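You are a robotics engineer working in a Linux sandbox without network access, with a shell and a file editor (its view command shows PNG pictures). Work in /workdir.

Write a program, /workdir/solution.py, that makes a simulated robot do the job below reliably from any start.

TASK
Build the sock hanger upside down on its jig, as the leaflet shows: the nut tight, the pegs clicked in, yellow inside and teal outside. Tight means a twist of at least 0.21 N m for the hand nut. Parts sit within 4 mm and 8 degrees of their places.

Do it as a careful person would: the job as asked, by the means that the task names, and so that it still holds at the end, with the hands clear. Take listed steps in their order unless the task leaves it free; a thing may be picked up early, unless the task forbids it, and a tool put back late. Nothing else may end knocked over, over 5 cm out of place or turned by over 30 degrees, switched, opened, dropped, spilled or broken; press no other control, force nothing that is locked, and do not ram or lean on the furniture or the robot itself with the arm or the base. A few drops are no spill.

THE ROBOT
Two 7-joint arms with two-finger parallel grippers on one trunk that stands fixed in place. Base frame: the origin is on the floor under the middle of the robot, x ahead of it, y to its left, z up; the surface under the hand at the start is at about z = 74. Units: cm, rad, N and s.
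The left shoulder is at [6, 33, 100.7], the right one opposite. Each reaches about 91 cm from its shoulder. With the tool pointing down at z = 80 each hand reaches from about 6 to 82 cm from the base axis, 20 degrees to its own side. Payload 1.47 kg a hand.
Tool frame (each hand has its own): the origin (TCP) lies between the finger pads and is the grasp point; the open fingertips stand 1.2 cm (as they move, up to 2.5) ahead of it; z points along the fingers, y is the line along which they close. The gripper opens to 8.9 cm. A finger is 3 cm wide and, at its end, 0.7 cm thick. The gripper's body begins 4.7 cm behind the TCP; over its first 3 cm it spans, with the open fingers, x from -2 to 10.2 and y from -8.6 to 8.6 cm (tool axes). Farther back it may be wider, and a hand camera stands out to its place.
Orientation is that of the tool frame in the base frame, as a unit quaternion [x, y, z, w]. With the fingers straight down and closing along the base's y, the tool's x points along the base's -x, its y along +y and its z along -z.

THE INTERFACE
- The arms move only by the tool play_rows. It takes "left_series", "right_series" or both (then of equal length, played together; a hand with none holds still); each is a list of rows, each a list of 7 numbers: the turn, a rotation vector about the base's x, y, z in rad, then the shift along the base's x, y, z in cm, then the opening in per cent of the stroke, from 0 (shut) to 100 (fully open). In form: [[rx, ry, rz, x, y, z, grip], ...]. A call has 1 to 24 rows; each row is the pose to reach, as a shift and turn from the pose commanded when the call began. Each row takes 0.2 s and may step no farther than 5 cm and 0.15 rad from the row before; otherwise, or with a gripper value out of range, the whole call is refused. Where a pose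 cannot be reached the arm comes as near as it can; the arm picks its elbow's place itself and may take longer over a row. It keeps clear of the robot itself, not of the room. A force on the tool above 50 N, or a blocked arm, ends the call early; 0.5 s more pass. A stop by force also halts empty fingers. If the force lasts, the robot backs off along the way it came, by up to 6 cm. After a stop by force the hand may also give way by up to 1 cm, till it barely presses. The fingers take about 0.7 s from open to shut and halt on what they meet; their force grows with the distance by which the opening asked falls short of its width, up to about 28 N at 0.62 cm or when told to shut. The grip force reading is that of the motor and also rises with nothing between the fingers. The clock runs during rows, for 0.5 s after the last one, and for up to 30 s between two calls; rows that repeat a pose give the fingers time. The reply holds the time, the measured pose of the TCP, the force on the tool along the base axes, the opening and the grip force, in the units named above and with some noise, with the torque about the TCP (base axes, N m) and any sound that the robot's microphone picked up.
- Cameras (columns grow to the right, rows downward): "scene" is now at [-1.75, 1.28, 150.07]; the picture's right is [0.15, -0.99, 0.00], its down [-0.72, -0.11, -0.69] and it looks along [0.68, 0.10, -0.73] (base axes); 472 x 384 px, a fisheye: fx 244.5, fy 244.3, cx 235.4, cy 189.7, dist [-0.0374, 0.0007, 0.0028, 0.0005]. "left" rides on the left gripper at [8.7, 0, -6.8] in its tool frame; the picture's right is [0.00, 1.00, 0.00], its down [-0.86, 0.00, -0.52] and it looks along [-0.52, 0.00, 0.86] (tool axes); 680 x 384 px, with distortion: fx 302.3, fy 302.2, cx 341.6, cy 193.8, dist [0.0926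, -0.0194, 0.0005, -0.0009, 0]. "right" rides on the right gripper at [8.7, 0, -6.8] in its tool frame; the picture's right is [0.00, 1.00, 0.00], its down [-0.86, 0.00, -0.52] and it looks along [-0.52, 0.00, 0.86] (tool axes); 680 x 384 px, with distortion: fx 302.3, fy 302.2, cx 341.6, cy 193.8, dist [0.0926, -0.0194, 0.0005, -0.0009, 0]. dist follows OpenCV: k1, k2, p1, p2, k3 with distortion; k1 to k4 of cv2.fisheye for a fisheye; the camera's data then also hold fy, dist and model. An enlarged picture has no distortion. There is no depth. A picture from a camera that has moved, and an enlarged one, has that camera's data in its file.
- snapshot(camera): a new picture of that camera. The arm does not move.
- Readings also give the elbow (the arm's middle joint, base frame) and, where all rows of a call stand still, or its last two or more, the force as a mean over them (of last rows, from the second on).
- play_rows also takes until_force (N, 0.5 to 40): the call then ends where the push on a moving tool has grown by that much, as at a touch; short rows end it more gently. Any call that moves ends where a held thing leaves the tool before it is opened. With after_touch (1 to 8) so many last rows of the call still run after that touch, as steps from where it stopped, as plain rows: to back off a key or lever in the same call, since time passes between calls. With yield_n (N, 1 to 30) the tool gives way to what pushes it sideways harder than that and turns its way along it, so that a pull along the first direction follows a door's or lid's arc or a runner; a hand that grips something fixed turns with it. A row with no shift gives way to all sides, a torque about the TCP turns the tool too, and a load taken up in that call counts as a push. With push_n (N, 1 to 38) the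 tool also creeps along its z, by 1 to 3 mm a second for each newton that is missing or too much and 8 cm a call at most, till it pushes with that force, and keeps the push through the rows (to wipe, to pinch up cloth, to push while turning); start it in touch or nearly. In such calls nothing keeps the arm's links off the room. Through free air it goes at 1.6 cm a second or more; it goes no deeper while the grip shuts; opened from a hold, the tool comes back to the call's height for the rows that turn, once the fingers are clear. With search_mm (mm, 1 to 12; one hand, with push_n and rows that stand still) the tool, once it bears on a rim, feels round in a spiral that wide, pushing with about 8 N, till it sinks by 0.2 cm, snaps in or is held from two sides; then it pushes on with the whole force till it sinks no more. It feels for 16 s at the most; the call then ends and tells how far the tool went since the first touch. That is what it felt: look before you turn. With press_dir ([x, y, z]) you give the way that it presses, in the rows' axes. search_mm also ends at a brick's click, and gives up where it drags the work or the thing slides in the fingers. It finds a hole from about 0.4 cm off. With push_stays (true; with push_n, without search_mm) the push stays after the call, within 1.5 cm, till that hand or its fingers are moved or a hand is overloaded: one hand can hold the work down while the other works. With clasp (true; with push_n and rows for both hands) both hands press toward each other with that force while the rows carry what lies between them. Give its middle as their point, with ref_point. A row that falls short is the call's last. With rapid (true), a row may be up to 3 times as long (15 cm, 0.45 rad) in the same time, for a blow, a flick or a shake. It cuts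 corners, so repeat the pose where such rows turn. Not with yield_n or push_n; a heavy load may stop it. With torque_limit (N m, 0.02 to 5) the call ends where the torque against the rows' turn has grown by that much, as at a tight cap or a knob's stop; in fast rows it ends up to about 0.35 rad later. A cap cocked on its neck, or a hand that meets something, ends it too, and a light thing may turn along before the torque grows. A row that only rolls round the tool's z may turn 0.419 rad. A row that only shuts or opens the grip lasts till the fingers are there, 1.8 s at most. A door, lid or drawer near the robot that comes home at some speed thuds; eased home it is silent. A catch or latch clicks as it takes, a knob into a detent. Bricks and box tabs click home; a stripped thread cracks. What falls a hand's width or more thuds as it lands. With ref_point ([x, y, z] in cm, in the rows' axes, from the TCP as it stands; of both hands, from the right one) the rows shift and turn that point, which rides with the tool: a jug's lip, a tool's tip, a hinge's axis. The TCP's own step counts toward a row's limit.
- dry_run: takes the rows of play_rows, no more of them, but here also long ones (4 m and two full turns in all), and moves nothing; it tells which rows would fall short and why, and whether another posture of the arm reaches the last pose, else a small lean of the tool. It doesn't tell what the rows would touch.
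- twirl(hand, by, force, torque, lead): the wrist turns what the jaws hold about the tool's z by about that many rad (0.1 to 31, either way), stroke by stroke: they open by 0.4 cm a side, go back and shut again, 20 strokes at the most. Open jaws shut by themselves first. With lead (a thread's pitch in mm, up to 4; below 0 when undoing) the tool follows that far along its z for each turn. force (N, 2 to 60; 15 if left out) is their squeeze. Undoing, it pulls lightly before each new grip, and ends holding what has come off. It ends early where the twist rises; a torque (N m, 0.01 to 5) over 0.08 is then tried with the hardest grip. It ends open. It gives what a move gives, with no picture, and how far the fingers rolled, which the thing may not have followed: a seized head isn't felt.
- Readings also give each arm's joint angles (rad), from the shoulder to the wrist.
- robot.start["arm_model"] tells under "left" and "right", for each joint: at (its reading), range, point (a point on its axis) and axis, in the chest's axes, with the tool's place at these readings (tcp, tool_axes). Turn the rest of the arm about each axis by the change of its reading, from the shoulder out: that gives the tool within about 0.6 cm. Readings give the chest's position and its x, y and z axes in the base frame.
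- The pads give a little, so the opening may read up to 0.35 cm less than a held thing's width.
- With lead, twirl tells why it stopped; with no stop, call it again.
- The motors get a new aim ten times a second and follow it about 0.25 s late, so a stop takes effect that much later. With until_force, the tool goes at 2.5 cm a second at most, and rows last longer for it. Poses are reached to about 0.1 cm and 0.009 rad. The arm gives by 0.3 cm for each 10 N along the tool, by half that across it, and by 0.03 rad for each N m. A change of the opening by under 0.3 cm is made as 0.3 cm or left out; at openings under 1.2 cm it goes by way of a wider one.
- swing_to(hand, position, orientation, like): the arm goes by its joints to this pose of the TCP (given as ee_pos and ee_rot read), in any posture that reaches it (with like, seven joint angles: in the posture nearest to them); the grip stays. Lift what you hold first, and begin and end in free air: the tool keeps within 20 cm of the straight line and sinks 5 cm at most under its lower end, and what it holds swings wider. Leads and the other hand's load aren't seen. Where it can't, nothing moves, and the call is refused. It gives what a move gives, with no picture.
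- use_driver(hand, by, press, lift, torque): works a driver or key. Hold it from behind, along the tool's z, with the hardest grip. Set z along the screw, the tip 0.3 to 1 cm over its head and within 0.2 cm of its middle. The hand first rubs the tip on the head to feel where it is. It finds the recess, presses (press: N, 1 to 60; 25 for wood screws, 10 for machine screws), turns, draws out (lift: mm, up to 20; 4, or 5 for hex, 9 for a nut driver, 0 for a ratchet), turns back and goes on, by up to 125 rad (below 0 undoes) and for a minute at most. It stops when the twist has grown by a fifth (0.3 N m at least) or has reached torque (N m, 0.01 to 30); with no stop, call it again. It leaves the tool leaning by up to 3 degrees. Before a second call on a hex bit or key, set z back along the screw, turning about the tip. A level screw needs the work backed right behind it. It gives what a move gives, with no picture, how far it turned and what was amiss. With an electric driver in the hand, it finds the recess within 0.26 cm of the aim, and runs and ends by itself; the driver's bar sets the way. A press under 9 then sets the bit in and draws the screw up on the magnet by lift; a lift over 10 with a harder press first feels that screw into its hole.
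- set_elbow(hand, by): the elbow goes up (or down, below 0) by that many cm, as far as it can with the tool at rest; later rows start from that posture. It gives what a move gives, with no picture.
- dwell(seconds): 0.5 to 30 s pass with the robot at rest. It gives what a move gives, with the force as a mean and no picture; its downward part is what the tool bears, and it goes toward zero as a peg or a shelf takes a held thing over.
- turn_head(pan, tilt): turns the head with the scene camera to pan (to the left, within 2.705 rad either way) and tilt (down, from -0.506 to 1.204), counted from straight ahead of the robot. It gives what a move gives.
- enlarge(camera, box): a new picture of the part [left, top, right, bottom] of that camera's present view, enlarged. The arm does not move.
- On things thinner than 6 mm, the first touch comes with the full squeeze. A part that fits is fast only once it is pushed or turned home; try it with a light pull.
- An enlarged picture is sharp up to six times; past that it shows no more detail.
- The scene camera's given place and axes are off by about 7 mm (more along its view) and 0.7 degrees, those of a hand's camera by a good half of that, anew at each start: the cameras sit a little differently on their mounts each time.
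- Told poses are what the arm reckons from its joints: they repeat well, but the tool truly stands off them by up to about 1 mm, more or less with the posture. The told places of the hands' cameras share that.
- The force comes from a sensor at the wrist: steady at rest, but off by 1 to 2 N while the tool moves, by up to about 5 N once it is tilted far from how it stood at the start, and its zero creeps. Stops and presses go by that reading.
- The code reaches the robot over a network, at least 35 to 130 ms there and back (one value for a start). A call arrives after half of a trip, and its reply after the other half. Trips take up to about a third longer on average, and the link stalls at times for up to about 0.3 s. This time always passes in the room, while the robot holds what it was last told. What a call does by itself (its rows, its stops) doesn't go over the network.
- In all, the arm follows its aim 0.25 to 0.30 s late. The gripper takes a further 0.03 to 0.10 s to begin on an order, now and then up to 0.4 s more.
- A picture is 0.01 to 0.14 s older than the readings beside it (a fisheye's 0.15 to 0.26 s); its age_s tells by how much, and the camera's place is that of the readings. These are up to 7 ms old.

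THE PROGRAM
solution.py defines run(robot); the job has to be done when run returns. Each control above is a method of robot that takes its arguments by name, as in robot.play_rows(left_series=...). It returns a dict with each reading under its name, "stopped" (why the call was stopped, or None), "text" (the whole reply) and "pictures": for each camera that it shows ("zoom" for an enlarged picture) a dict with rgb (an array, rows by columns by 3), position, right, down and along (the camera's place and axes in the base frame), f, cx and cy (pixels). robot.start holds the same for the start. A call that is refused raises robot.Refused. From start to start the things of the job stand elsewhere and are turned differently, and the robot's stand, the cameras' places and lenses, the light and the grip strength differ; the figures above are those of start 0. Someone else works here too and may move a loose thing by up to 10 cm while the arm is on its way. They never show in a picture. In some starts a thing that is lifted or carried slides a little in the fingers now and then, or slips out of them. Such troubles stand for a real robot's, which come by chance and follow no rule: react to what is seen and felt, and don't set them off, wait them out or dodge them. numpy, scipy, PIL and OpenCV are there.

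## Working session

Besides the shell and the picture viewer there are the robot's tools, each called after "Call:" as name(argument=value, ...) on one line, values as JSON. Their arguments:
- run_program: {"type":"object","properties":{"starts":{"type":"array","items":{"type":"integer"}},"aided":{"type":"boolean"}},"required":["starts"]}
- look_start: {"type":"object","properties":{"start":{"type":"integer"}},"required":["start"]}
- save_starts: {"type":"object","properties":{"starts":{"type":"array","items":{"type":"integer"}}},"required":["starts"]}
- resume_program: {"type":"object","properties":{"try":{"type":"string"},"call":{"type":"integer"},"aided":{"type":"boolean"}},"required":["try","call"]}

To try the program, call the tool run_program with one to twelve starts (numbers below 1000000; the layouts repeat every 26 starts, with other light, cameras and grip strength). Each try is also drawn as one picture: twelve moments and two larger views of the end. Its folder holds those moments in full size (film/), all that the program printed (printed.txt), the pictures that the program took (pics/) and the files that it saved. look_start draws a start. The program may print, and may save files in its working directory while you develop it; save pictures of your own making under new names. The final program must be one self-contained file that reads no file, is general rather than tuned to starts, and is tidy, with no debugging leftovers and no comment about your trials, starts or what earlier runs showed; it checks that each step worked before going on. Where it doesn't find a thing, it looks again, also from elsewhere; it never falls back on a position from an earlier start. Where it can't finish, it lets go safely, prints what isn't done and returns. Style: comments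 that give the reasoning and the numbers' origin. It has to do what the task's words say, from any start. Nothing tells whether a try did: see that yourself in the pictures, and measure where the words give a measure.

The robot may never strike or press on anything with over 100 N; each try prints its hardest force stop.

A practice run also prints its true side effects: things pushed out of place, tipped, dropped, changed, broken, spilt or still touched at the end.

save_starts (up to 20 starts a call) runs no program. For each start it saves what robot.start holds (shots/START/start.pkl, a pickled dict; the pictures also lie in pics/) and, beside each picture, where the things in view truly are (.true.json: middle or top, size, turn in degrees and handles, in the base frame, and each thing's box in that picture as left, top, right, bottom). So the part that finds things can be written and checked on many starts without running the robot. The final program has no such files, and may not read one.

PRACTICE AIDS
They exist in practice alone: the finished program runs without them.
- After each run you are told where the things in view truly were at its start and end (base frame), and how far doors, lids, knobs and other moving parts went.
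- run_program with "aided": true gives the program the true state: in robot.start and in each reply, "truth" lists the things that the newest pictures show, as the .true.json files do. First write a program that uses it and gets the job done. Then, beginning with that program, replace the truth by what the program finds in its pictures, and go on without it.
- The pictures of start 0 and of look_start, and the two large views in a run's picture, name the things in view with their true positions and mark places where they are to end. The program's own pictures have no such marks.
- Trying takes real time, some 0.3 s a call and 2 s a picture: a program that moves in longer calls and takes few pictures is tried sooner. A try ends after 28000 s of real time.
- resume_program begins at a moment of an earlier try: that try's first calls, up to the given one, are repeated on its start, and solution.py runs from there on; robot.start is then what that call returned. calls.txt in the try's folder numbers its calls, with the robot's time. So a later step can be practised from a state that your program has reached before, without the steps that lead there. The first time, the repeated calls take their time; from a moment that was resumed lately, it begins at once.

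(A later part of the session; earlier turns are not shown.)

Call:
run_program(starts=[0,1], aided=true)

```text
start 0: the program ran to its end; ended at 120 s after 59 calls; force stops 0; side effects: sd arm is still touched; picture: runs/016_start0/film.png
truly, at the start (base frame, cm): hanger arm middle [38.6, 21.5, 74.7], turned 85.0 degrees; hanger arm middle [47.0, 23.8, 74.7], turned -94.0 degrees; hanger arm middle [70.8, 32.1, 74.7], turned 86.0 degrees; hanger arm middle [52.3, 34.4, 74.7], turned 106.0 degrees; hanger arm middle [63.0, 35.4, 74.7], turned 103.0 degrees; hanger arm middle [58.3, 20.6, 74.7], turned 142.0 degrees; locking disc middle [80.6, -34.9, 74.8], turned 52.0 degrees; hand nut middle [63.2, -19.8, 74.7], turned -114.0 degrees; yellow swivel peg middle [42.6, -17.7, 78.3], turned -110.0 degrees; yellow swivel peg middle [41.0, -21.9, 78.3], turned -110.0 degrees; yellow swivel peg middle [39.5, -26.1, 78.3], turned -110.0 degrees; yellow swivel peg middle [46.5, -19.1, 78.3], turned -110.0 degrees; yellow swivel peg middle [45.0, -23.3, 78.3], turned -110.0 degrees; yellow swivel peg middle [43.4, -27.6, 78.3], turned -110.0 degrees; teal swivel peg middle [50.5, -20.6, 78.3], turned -110.0 degrees; teal swivel peg middle [48.9, -24.8, 78.3], turned -110.0 degrees
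truly, at the end (base frame, cm): hanger arm middle [38.6, 21.5, 74.7], turned 85.0 degrees; hanger arm middle [47.0, 23.8, 74.7], turned -94.0 degrees; hanger arm middle [58.2, 3.5, 85.6], turned 31.0 degrees; hanger arm middle [52.3, 34.4, 74.7], turned 106.0 degrees; hanger arm middle [50.7, 7.9, 82.4], turned 90.0 degrees; hanger arm middle [64.6, 16.2, 74.7], turned 142.0 degrees; locking disc middle [80.6, -34.9, 74.8], turned 52.0 degrees; hand nut middle [63.2, -19.8, 74.7], turned -114.0 degrees; yellow swivel peg middle [42.6, -17.7, 78.3], turned -110.0 degrees; yellow swivel peg middle [41.0, -21.9, 78.3], turned -110.0 degrees; yellow swivel peg middle [39.5, -26.1, 78.3], turned -110.0 degrees; yellow swivel peg middle [46.5, -19.1, 78.3], turned -110.0 degrees; yellow swivel peg middle [45.0, -23.3, 78.3], turned -110.0 degrees; yellow swivel peg middle [43.4, -27.6, 78.3], turned -110.0 degrees; teal swivel peg middle [50.5, -20.6, 78.3], turned -110.0 degrees; teal swivel peg middle [48.9, -24.8, 78.3], turned -110.0 degrees
calibrated right [50.92 -0.94 81.68] 30.5 [-0.07  0.27  0.5 ] 3
calibrated left [50.93 -0.9  81.68] 30.5 [ 0.15  0.08 -0.44] 3
leaflet [-0.61 -0.53] [75.7  1.3] -17.8 [0.97 0.69 1.  ]
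pick bar left [63.07 35.88 74.7 ] 102.9 lean 0.00 open 2.9 cost 0.0 seat 1 t 77.4
 hold [ 0.18 -0.   -0.15] [-0.    -0.028 -0.008] [0.81 1.   0.81] True 1.21
 aim [ 0.06  0.27 -0.2 ] [-0.031 -0.    -0.005] hub [51.04 -0.87] 30.5
 down 0.33 [ 0.1 -0.5  0.5] None
 search 0.12 [-0.2, 0.14, -0.14] : it sank and bears again, or is held from two sides; the comm
 after True [51.   -0.84] 30.8
pick bar left [70.96 32.64 74.7 ] 86.2 lean 0.00 open 2.9 cost 0.0 seat 0 t 108.7
 hold [ 0.08  0.   -0.16] [-0.    -0.055 -0.008] [0.84 1.   1.  ] True 1.21
Trouble: the bar has turned in the fingers
Traceback (most recent call last):
  File "solution.py", line 1596, in run
    try: _run(robot)
         ~~~~^^^^^^^
  File "solution.py", line 1578, in run
    Job(robot).build()
    ~~~~~~~~~~~~~~~~^^
  File "solution.py", line 1565, in build
    self.transfer(kind)
    ~~~~~~~~~~~~~^^^^^^
  File "solution.py", line 1474, in transfer
    target = self.put(hand, target)
  File "solution.py", line 1403, in put
    raise Trouble(f'the {kind.name} has turned in the fingers')
<run_path>.Trouble: the bar has turned in the fingers

start 1: the program ran to its end; ended at 176 s after 105 calls; force stops 0; side effects: none; picture: runs/016_start1/film.png
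truly, at the start (base frame, cm): hanger arm middle [33.1, 18.4, 74.7], turned -118.0 degrees; hanger arm middle [68.1, 25.6, 74.7], turned 115.0 degrees; hanger arm middle [38.5, 37.1, 74.7], turned 39.0 degrees; hanger arm middle [48.5, 18.8, 74.7], turned 116.0 degrees; hanger arm middle [65.9, -16.5, 74.7], turned -86.0 degrees; hanger arm middle [47.8, 34.0, 74.7], turned 101.0 degrees; locking disc middle [56.5, -28.2, 74.8], turned 112.0 degrees; hand nut middle [62.4, -38.7, 74.7], turned -105.0 degrees; yellow swivel peg middle [33.4, -21.0, 78.3], turned -97.0 degrees; yellow swivel peg middle [32.8, -25.4, 78.3], turned -97.0 degrees; yellow swivel peg middle [32.3, -29.9, 78.3], turned -97.0 degrees; yellow swivel peg middle [37.6, -21.5, 78.3], turned -97.0 degrees; yellow swivel peg middle [37.0, -25.9, 78.3], turned -97.0 degrees; yellow swivel peg middle [36.4, -30.4, 78.3], turned -97.0 degrees; teal swivel peg middle [41.7, -22.0, 78.3], turned -97.0 degrees; teal swivel peg middle [41.2, -26.5, 78.3], turned -97.0 degrees
truly, at the end (base frame, cm): hanger arm middle [33.1, 18.4, 74.7], turned -118.0 degrees; hanger arm middle [46.0, 7.9, 82.4], turned 90.0 degrees; hanger arm middle [53.7, 3.3, 82.4], turned 29.0 degrees; hanger arm middle [38.3, 3.4, 82.4], turned 150.0 degrees; hanger arm middle [45.9, -9.8, 82.4], turned -90.0 degrees; hanger arm middle [38.3, -5.4, 82.4], turned -150.0 degrees; locking disc middle [56.5, -28.2, 74.8], turned 112.0 degrees; hand nut middle [62.4, -38.7, 74.7], turned -105.0 degrees; yellow swivel peg middle [33.4, -21.0, 78.3], turned -97.0 degrees; yellow swivel peg middle [32.8, -25.4, 78.3], turned -97.0 degrees; yellow swivel peg middle [32.3, -29.9, 78.3], turned -97.0 degrees; yellow swivel peg middle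 [37.6, -21.5, 78.3], turned -97.0 degrees; yellow swivel peg middle [37.0, -25.9, 78.3], turned -97.0 degrees; yellow swivel peg middle [36.4, -30.4, 78.3], turned -97.0 degrees; teal swivel peg middle [41.7, -22.0, 78.3], turned -97.0 degrees; teal swivel peg middle [41.2, -26.5, 78.3], turned -97.0 degrees
48.43 18.86 74.7 ] 115.5 lean 0.00 open 2.9 cost 0.2 seat 2 t 75.1
 hold [-0.12 -0.01 -0.05] [0.    0.006 0.004] [1.   1.   0.79 1.  ] True 1.2
 aim [ 0.18 -0.17 -0.05] [0.008 0.006 0.001] hub [45.96 -1.07] 29.6
 down 0.07 [-0.3 -0.2  0.4] None
 after True [45.97 -1.09] 29.7
pick bar left [38.6  37.15 74.7 ] 38.4 lean 0.00 open 2.9 cost 0.0 seat 0 t 96.7
 hold [-0.04 -0.   -0.02] [0.001 0.    0.003] [0.87 1.   1.  ] True 1.2
 aim [ 0.   -0.   -0.06] [0.001 0.    0.003] hub [45.99 -1.04] 29.6
 down 0.04 [-0.5 -0.3  1. ] None
 after True [45.94 -1.08] 29.3
pick bar left [47.75 34.05 74.7 ] 100.6 lean 0.00 open 2.9 cost 0.0 seat 3 t 116.9
 hold [-0.02 -0.01  0.01] [-0.001  0.008  0.006] [1.   1.   0.87] True 1.2
 aim [0.08 0.02 0.05] [-0.003  0.007  0.006] hub [45.94 -1.12] 29.5
 down 0.05 [-0.5 -0.5  0.3] None
 after True [45.91 -1.1 ] 29.4
pick bar right [ 65.9  -16.59  74.7 ] -86.4 lean 0.00 open 2.9 cost 0.0 seat 4 t 151.4
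 hold [-0.    0.01 -0.02] [ 0.002 -0.008  0.005] [0.87 1.   0.67 0.93] True 1.2
 aim [ 0.03  0.09 -0.03] [ 0.006 -0.001  0.005] hub [45.95 -1.06] 29.7
 down 0.04 [0.3 0.1 0.6] None
 after True [45.96 -0.99] 29.9
Trouble: out of reach
Trouble: out of reach
Trouble: out of reach
Trouble: out of reach
Traceback (most recent call last):
  File "solution.py", line 1596, in run
    try: _run(robot)
         ~~~~^^^^^^^
  File "solution.py", line 1578, in run
    Job(robot).build()
    ~~~~~~~~~~~~~~~~^^
  File "solution.py", line 1565, in build
    self.transfer(kind)
    ~~~~~~~~~~~~~^^^^^^
  File "solution.py", line 1473, in transfer
    hand, target = self.pick(kind)
                   ~~~~~~~~~^^^^^^
  File "solution.py", line 1344, in pick
    if not self.search(lambda: bench.supply(kind), last):
           ~~~~~~~~~~~^^^^^^^^^^^^^^^^^^^^^^^^^^^^^^^^^^
  File "solution.py", line 1285, in search
    self.look_round(point)
    ~~~~~~~~~~~~~~~^^^^^^^
  File "solution.py", line 1277, in look_round
    return self.look_at(np.r_[point[:2], TABLE] + np.vstack([radius * spokes(8) for radius in (3, 7, 11)]))
           ~~~~~~~~~~~~^^^^^^^^^^^^^^^^^^^^^^^^^^^^^^^^^^^^^^^^^^^^^^^^^^^^^^^^^^^^^^^^^^^^^^^^^^^^^^^^^^^^
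  File "solution.py", line 1271, in look_at
    self.go(hand, pose)
    ~~~~~~~^^^^^^^^^^^^
  File "solution.py", line 1264, in go
    hand.travel(pose, self.bench.solids())
    ~~~~~~~~~~~^^^^^^^^^^^^^^^^^^^^^^^^^^^
  File "solution.py", line 544, in travel
    raise Trouble(stopped or 'out of reach')
<run_path>.Trouble: out of reach
```

```bash
cd /workdir && ls -la . src && cat build.sh && wc -l src/*.py && cat src/a_head.py src/b_view.py
```

```text
.:
total 300
drwxr-xr-x  9 agent agent  4096 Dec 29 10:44 .
drwxr-xr-x 22 root  root   4096 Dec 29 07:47 ..
drwxr-xr-x  2 agent agent  4096 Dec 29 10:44 __pycache__
-rw-r--r--  1 agent agent  2113 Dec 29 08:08 base.py
-rwxr-xr-x  1 agent agent   166 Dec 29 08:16 build.sh
-rw-r--r--  1 agent agent  2363 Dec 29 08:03 cal1.py
-rw-r--r--  1 agent agent  1441 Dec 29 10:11 dev.py
-rw-r--r--  1 agent agent  2146 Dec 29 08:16 ex1.py
-rw-r--r--  1 agent agent  1892 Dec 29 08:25 ex2.py
-rw-r--r--  1 agent agent  2682 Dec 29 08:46 ex3.py
-rw-r--r--  1 agent agent  1994 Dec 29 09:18 ex4.py
-rw-r--r--  1 agent agent  1904 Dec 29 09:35 ex5.py
-rw-r--r--  1 agent agent   483 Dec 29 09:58 ex6.py
-rw-r--r--  1 agent agent  1144 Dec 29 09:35 exlib.py
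-rw-r--r--  1 agent agent  2219 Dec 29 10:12 feas.py
-rw-r--r--  1 agent agent  1630 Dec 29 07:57 geo.py
-rw-r--r--  1 agent agent  1141 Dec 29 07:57 lay.py
-rw-r--r--  1 agent agent  2075 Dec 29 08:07 lay2.py
-rw-r--r--  1 agent agent 85135 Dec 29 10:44 lib.py
-rw-r--r--  1 agent agent  2477 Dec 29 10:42 mock.py
-rw-r--r--  1 agent agent   806 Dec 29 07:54 mont.py
drwxr-xr-x  2 agent agent  4096 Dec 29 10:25 my
drwxr-xr-x  2 agent agent  4096 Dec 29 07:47 pics
-rw-r--r--  1 agent agent   732 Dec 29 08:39 rec.py
drwxr-xr-x 16 agent agent  4096 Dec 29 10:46 runs
drwxr-xr-x 34 agent agent  4096 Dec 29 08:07 shots
-rw-r--r--  1 agent agent 85867 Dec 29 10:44 solution.py
drwxr-xr-x  2 agent agent  4096 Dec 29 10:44 src
drwxr-xr-x  3 agent agent  4096 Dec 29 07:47 start0
-rw-r--r--  1 agent agent  1298 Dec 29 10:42 t.py
-rw-r--r--  1 agent agent  1195 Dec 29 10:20 t2.py
-rw-r--r--  1 agent agent   863 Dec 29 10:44 t3.py
-rw-r--r--  1 agent agent   460 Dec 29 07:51 tools_show.py
-rw-r--r--  1 agent agent   853 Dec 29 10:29 top.py
-rw-r--r--  1 agent agent  1645 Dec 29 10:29 why.py

src:
total 108
drwxr-xr-x 2 agent agent  4096 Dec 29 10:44 .
drwxr-xr-x 9 agent agent  4096 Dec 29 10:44 ..
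-rw-r--r-- 1 agent agent  4609 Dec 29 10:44 a_head.py
-rw-r--r-- 1 agent agent 10652 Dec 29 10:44 b_view.py
-rw-r--r-- 1 agent agent 13243 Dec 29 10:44 c_hand.py
-rw-r--r-- 1 agent agent  6309 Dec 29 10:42 d_parts.py
-rw-r--r-- 1 agent agent  4956 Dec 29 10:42 e_jig.py
-rw-r--r-- 1 agent agent  7869 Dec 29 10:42 f_spot.py
-rw-r--r-- 1 agent agent  7865 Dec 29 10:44 g_bench.py
-rw-r--r-- 1 agent agent 11282 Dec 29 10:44 h_plan.py
-rw-r--r-- 1 agent agent 18350 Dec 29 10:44 i_job.py
#!/bin/bash
# usage: build.sh [extra dev file ...]
cd /workdir; cat src/[a-m]_*.py "$@" > solution.py; cat src/[a-m]_*.py > lib.py; python3 -m py_compile solution.py
  128 src/a_head.py
  194 src/b_view.py
  239 src/c_hand.py
  113 src/d_parts.py
   90 src/e_jig.py
  142 src/f_spot.py
  134 src/g_bench.py
  193 src/h_plan.py
  345 src/i_job.py
 1578 total
"""Builds the sock hanger upside down on its jig: six arms, the locking disc, the hand nut, the yellow and the teal pegs.

Lengths are cm, angles rad, forces N; poses are 4x4 matrices in the base frame unless a name says otherwise.
The hanger's arms are called bars here, to tell them from the robot's arms.
"""
import copy
import functools
import itertools
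from collections import namedtuple

import cv2
import numpy as np
from scipy.ndimage import gaussian_filter1d, map_coordinates
from scipy.spatial.transform import Rotation

# ---------------------------------------------------------------- sizes of the kit, measured in its pictures and by touch
TABLE = 74.0
JIG_TOP, JIG_RADIUS, JIG_THICK = 81.68, 15.5, 1.35
JIG_LEG = (11.2, 9.95, 1.55)                         # half its length, how far it stands to the side, half its thickness
HUB_RADIUS = 4.68                                    # of the jig's opening; the hub lies flush in it and can spin
PIN_CIRCLE, PIN_HEIGHT = 2.7, 1.25
RIB_END, RIB_HEIGHT = 4.6, 1.0
STUD_HEIGHT = 4.65
# A bar's frame: origin on its upper face over the pin's hole, x toward the sockets.
BAR_FROM, BAR_TO, BAR_WIDTH, BAR_HEIGHT = -0.65, 13.05, 1.2, 1.4
SOCKET = {'yellow': 5.8, 'teal': 11.8}
PIN_HOLE_RADIUS, SOCKET_RADIUS, RING_RADIUS = 0.385, 0.3, 0.52
# The disc's and the nut's frames: origin in the middle of the upper face.
DISC_RADIUS, DISC_PLATE, DISC_HEIGHT, BOSS_RADIUS, DISC_BORE = 4.4, 0.4, 1.6, 1.5, 0.55
NUT_RADIUS, NUT_HEIGHT, NUT_BORE = 1.62, 1.4, 0.52
# A peg's frame: origin at the stem's tip, z up the peg, x across its two levers.
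PEG_HEIGHT, PEG_THICK, PEG_PLUG = 7.3, 1.2, 0.8
PEG_IN_RACK = TABLE + 0.7
RACK_PITCH, RACK_SIZE = (4.5, 4.2), (12.8, 15.8, 1.5)
# The leaflet's frame: origin in the middle of its front foot, x toward its back.
LEAFLET_WIDTH, LEAFLET_HEIGHT, LEAFLET_SETBACK, LEAFLET_DEPTH = 42.0, 26.6, 14.1, 19.0

# ---------------------------------------------------------------- the robot, from its description and its arm model
STROKE = 8.9
UPPER_ARM, FOREARM, WRIST_OFFSET, WRIST_TO_TCP = 29.77, 35.12, 7.6, 24.68
FINGERS_DOWN = np.diag([-1.0, 1.0, -1.0, 1.0])
CAMERA_MOUNT = np.array([[0, -0.8559, -0.5171, 8.7], [1, 0, 0, 0], [0, -0.5171, 0.8559, -6.84], [0, 0, 0, 1]])
UP = np.array([0.0, 0.0, 1.0])


class Trouble(Exception):
    """A step did not work out; the caller tidies up, looks again and tries anew."""


# ---------------------------------------------------------------- poses
def shift(x=0.0, y=0.0, z=0.0):
    pose = np.eye(4)
    pose[:3, 3] = x, y, z
    return pose


def turn(x=0.0, y=0.0, z=0.0):
    pose = np.eye(4)
    pose[:3, :3] = Rotation.from_rotvec([x, y, z]).as_matrix()
    return pose


def nudge(six):
    """A small change of pose: a shift, then a turn."""
    return shift(*six[:3]) @ turn(*six[3:6])


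def shifts(offsets):
    poses = np.tile(np.eye(4), (len(offsets), 1, 1))
    poses[:, :3, 3] = offsets
    return poses


def turns(vectors):
    poses = np.tile(np.eye(4), (len(vectors), 1, 1))
    poses[:, :3, :3] = Rotation.from_rotvec(vectors).as_matrix()
    return poses


def inverse(pose):
    return np.linalg.inv(pose)


def carry(pose, points):
    """Points given in a pose's frame, in the frame that the pose is given in; takes stacks of poses too."""
    return np.asarray(points, float) @ np.swapaxes(pose[..., :3, :3], -1, -2) + pose[..., None, :3, 3]


def unit(vectors):
    return vectors / np.maximum(np.linalg.norm(vectors, axis=-1, keepdims=True), 1e-9)


def heading(pose):
    return np.arctan2(pose[1, 0], pose[0, 0])


def turn_between(start, end):
    return Rotation.from_matrix(end[:3, :3] @ start[:3, :3].T).as_rotvec()


def distance(a, b):
    return float(np.linalg.norm(a[:3, 3] - b[:3, 3]))


def near(a, b, shift_within, turn_within):
    return distance(a, b) < shift_within and np.linalg.norm(turn_between(a, b)) < turn_within


def spokes(count):
    angles = np.arange(count) * 2 * np.pi / count
    return np.stack([np.cos(angles), np.sin(angles), np.zeros(count)], 1)


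def grid(*axes):
    return np.array(list(itertools.product(*axes)), float)


def sheet(middle, half, cell):
    """A level square of points round middle: x grows with the row, y with the column."""
    steps = cell * np.arange(-round(half / cell), round(half / cell) + 1)
    return np.asarray(middle, float) + np.stack(np.meshgrid(steps, steps, [0.0], indexing='ij'), -1)[:, :, 0]


def line(start, end, spacing=1.0):
    start, end = np.asarray(start, float), np.asarray(end, float)
    return np.linspace(start, end, int(np.ceil(np.linalg.norm(end - start) / spacing)) + 1)


# ---------------------------------------------------------------- pictures
class View:
    """A picture and the camera that took it; a hand's picture also keeps the tool's pose."""

    def __init__(self, picture, tool=None, mount=None, opening=STROKE):
        self.rgb = np.asarray(picture['rgb'], np.float32)
        self.logs = np.moveaxis(np.log(self.rgb + 10), -1, 0).copy()
        self.channels = {}
        self.focal = np.array([picture['f'], picture.get('fy', picture['f'])], float)
        self.centre = np.array([picture['cx'], picture['cy']], float)
        self.fisheye = picture.get('model') == 'fisheye'
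        self.dist = np.array(picture.get('dist', np.zeros(5)), float)
        self.pose = np.eye(4)
        self.pose[:3, :3] = Rotation.from_matrix(np.column_stack([picture[k] for k in ('right', 'down', 'along')])).as_matrix()
        self.pose[:3, 3] = picture['position']
        self.tool, self.hidden = None, np.zeros(self.rgb.shape[:2], np.float32)
        if tool is not None:
            # The camera's axes are told to more digits than the tool's, and they ride with it.
            self.tool = self.pose @ inverse(CAMERA_MOUNT)
            self.tool[:3, 3] = tool[:3, 3]
            self.pose = self.tool @ mount
            self.hidden = self.cover([carry(self.tool, piece) for piece in finger_pieces(opening)])

    @property
    def eye(self):
        return self.pose[:3, 3]

    def project(self, points, camera=None):
        """Pixels of points; far outside the picture for what lies behind or beside the lens."""
        camera = self.pose if camera is None else camera
        local = (np.asarray(points, float) - camera[:3, 3]) @ camera[:3, :3]
        flat = local[..., :2] / np.maximum(local[..., 2:], 1e-3)
        square = np.maximum((flat ** 2).sum(-1, keepdims=True), 1e-12)
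        if self.fisheye:
            angle = np.arctan(np.sqrt(square))
            bent = flat * angle * np.polyval([*self.dist[::-1], 1.0], angle ** 2) / np.sqrt(square)
        else:
            k1, k2, p1, p2, k3 = self.dist
            square = np.minimum(square, 3.0)         # the lens polynomial folds back beyond the picture's corners
            x, y = flat[..., :1], flat[..., 1:]
            bent = flat * (1 + k1 * square + k2 * square ** 2 + k3 * square ** 3) + np.concatenate(
                [2 * p1 * x * y + p2 * (square + 2 * x * x), p1 * (square + 2 * y * y) + 2 * p2 * x * y], -1)
        return np.where(local[..., 2:] > 0.1, bent * self.focal + self.centre, -1e4)

    def inside(self, pixels, border=1.0):
        height, width = self.rgb.shape[:2]
        return ((pixels >= border) & (pixels <= [width - 1 - border, height - 1 - border])).all(-1)

    def shows(self, points):
        """Which points are in the picture and not hidden."""
        pixels = self.project(points)
        return self.inside(pixels, 2) & (self.sample(self.hidden, pixels) == 0)

    def cover(self, pieces):
        """A mask of the picture: 1 where these convex pieces lie, each given by its corners."""
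        mask = np.zeros(self.rgb.shape[:2], np.float32)
        for piece in pieces:
            # Lines between all corners are drawn in short steps, since the lens bends them and some pass behind it.
            pairs = piece[np.array(list(itertools.combinations(range(len(piece)), 2)))] if len(piece) <= 8 else piece[:, None]
            points = np.linspace(pairs[:, 0], pairs[:, -1], 25 if len(piece) <= 8 else 1).reshape(-1, 3)
            pixels = self.project(points[(points - self.eye) @ self.pose[:3, 2] > 1.0])
            if len(pixels) > 2:
                cv2.fillConvexPoly(mask, cv2.convexHull(np.clip(pixels, -2e4, 2e4).round().astype(np.int32)), 1.0)
        return mask

    def behind(self, pieces, border=2):
        """The same picture, with what lies behind these pieces counted as hidden, as what is behind the fingers is."""
        view = copy.copy(self)
        view.hidden = np.maximum(self.hidden, cv2.dilate(self.cover(pieces), np.ones((2 * border + 1,) * 2)))
        return view

    def tint(self, name):
        """From 0 to 1, how much each pixel has this colour; by ratios to green, which shade leaves alone."""
        red, green, blue = self.logs
        warm, cool = red - green, blue - green
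        margins = {'blue': lambda: np.minimum(cool - 0.28, cool - warm - 0.7) / 0.2,
                   'red': lambda: (warm - 0.72) / 0.25,
                   'yellow': lambda: np.minimum(-cool - 1.1, 0.75 - warm) / 0.4,
                   'teal': lambda: np.minimum(-warm - 0.5, 0.25 - cool) / 0.25,
                   'wood': lambda: np.minimum(np.minimum(warm - 0.04, 0.7 - warm) / 0.06, np.minimum(-cool - 0.2, cool + 1.1) / 0.1),
                   'table': lambda: np.minimum(np.minimum(-warm - 0.04, warm + 0.5) / 0.08, (0.15 - cool) / 0.1)}
        if name not in self.channels:
            self.channels[name] = np.clip(0.5 + margins[name](), 0, 1)
        return self.channels[name]

    def mixed(self, mix):
        if mix not in self.channels:
            self.channels[mix] = self.rgb @ np.float32(mix)
        return self.channels[mix]

    @staticmethod
    def sample(channel, pixels):
        return map_coordinates(channel, [pixels[..., 1], pixels[..., 0]], order=1, mode='constant')

    def read(self, channel, points):
        return self.sample(channel, self.project(points))

    def plan(self, channel, points):
        """A channel laid out on a level grid of points, and where the picture shows them."""
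        pixels = self.project(points).astype(np.float32)
        shown = self.inside(pixels) & (cv2.remap(self.hidden, pixels, None, cv2.INTER_LINEAR) == 0)
        return cv2.remap(channel, pixels, None, cv2.INTER_LINEAR), shown


class Edge:
    """Sample points on an edge of a part; going outward over it, the given mix of red, green and blue rises."""

    def __init__(self, points, along, outward, mix):
        self.points = np.asarray(points, float)
        self.along = np.broadcast_to(along, self.points.shape)
        self.outward = np.broadcast_to(outward, self.points.shape)
        self.mix = tuple(mix)

    @classmethod
    def circle(cls, centre, radius, mix, count=48):
        rays = spokes(count)
        return cls(np.asarray(centre) + radius * rays, np.cross(UP, rays), rays, mix)

    @classmethod
    def straight(cls, start, end, outward, mix, spacing=0.2):
        return cls(line(start, end, spacing), unit(np.subtract(end, start, dtype=float)), outward, mix)

    def only(self, keep):
        return Edge(self.points[keep], self.along[keep], self.outward[keep], self.mix)

    def moved(self, pose):
        return Edge(carry(pose, self.points), self.along @ pose[:3, :3].T, self.outward @ pose[:3, :3].T, self.mix)

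    def find(self, view, pose, span, least=12.0):
        """Searches across the edge, span cm either way, for a step of at least so many grey levels.

        Gives the model points that have one, the pixels where it is, the normals there, and cm per pixel.
        """
        points = carry(pose, self.points)
        pixels = view.project(points)
        along = unit(view.project(carry(pose, self.points + 0.02 * self.along)) - pixels)
        normals = along[:, ::-1] * [1, -1]
        outward = view.project(carry(pose, self.points + 0.02 * self.outward)) - pixels
        normals = normals * np.sign((outward * normals).sum(1))[:, None]
        scale = np.linalg.norm(points - view.eye, axis=1) / view.focal[0]
        reach = max(3.0, span / np.median(scale)) if len(scale) else 3.0
        steps = np.arange(-reach - 2, reach + 2.01, 0.5)
        track = pixels[:, None] + normals[:, None] * steps[:, None]
        profile = view.sample(view.mixed(self.mix), np.clip(track, 0, np.array(view.rgb.shape[1::-1]) - 1))
        slope = 8 * gaussian_filter1d(profile, 2.0, axis=1, order=1)          # about the height of a sharp step
        best = slope.argmax(1)
        rows, peak = np.arange(len(best)), np.clip(best, 1, len(steps) - 2)
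        before, top, after = slope[rows, peak - 1], slope[rows, peak], slope[rows, peak + 1]
        offset = steps[peak] + 0.25 * (before - after) / np.minimum(before - 2 * top + after, -1e-6)
        found = pixels + normals * offset[:, None]
        good = view.shows(points) & view.inside(found, 2) & (top > least) & (abs(offset) < reach + 1)
        return self.points[good], found[good], normals[good], scale[good]


def solve(misses, values, spread, noise):
    """Robust Gauss-Newton. spread is each unknown's prior about zero; misses much larger than noise count for little."""
    values, count = np.array(values, float), len(spread)
    for _ in range(6):
        miss = misses(values)
        slopes = np.column_stack([(misses(values + 1e-4 * np.eye(count)[k]) - miss) / 1e-4 for k in range(count)])
        weights = 1 / (noise ** 2 + miss ** 2) / 6    # neighbouring samples share their errors, so six count as one
        prior = np.diag(1 / np.square(spread))
        values -= np.linalg.solve(slopes.T @ (slopes * weights[:, None]) + prior, slopes.T @ (weights * miss) + prior @ values)
    return values


def fit(views, edges, pose, spread, spans, frame=None):
    """Moves a thing's pose till its edges lie on those in the pictures; edges(view, pose) lists what a view can show.

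    spread is the shift and turn to be expected in the given frame, by default along the base's axes at the pose.
    Gives the pose, and for each kind of edge that is in view the share of its samples that lie on a step.
    """
    frame = shift(*pose[:3, 3]) if frame is None else frame
    local, six = inverse(frame) @ pose, np.zeros(6)
    for span in spans:
        seen, place = [], frame @ nudge(six) @ local
        for view in views:
            for index, edge in enumerate(edges(view, place)):
                seen.append((view, index, view.shows(carry(place, edge.points)).sum(), *edge.find(view, place, span)))
        if sum(len(item[3]) for item in seen) < 10:
            return pose, np.zeros(1)

        def misses(values):
            moved = frame @ nudge(values) @ local
            return [((view.project(carry(moved, points)) - found) * normals).sum(1) * scale
                    for view, _, _, points, found, normals, scale in seen]

        six = solve(lambda values: np.concatenate(misses(values)), six, np.maximum(spread, 1e-5), span / 4)
    kinds = [item[1] for item in seen]
    wanted = np.bincount(kinds, [item[2] for item in seen])
    met = np.bincount(kinds, [(abs(miss) < max(span, 0.12)).sum() for miss in misses(six)])
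    return frame @ nudge(six) @ local, (met / np.maximum(wanted, 1))[wanted >= min(8, wanted.max())]
```

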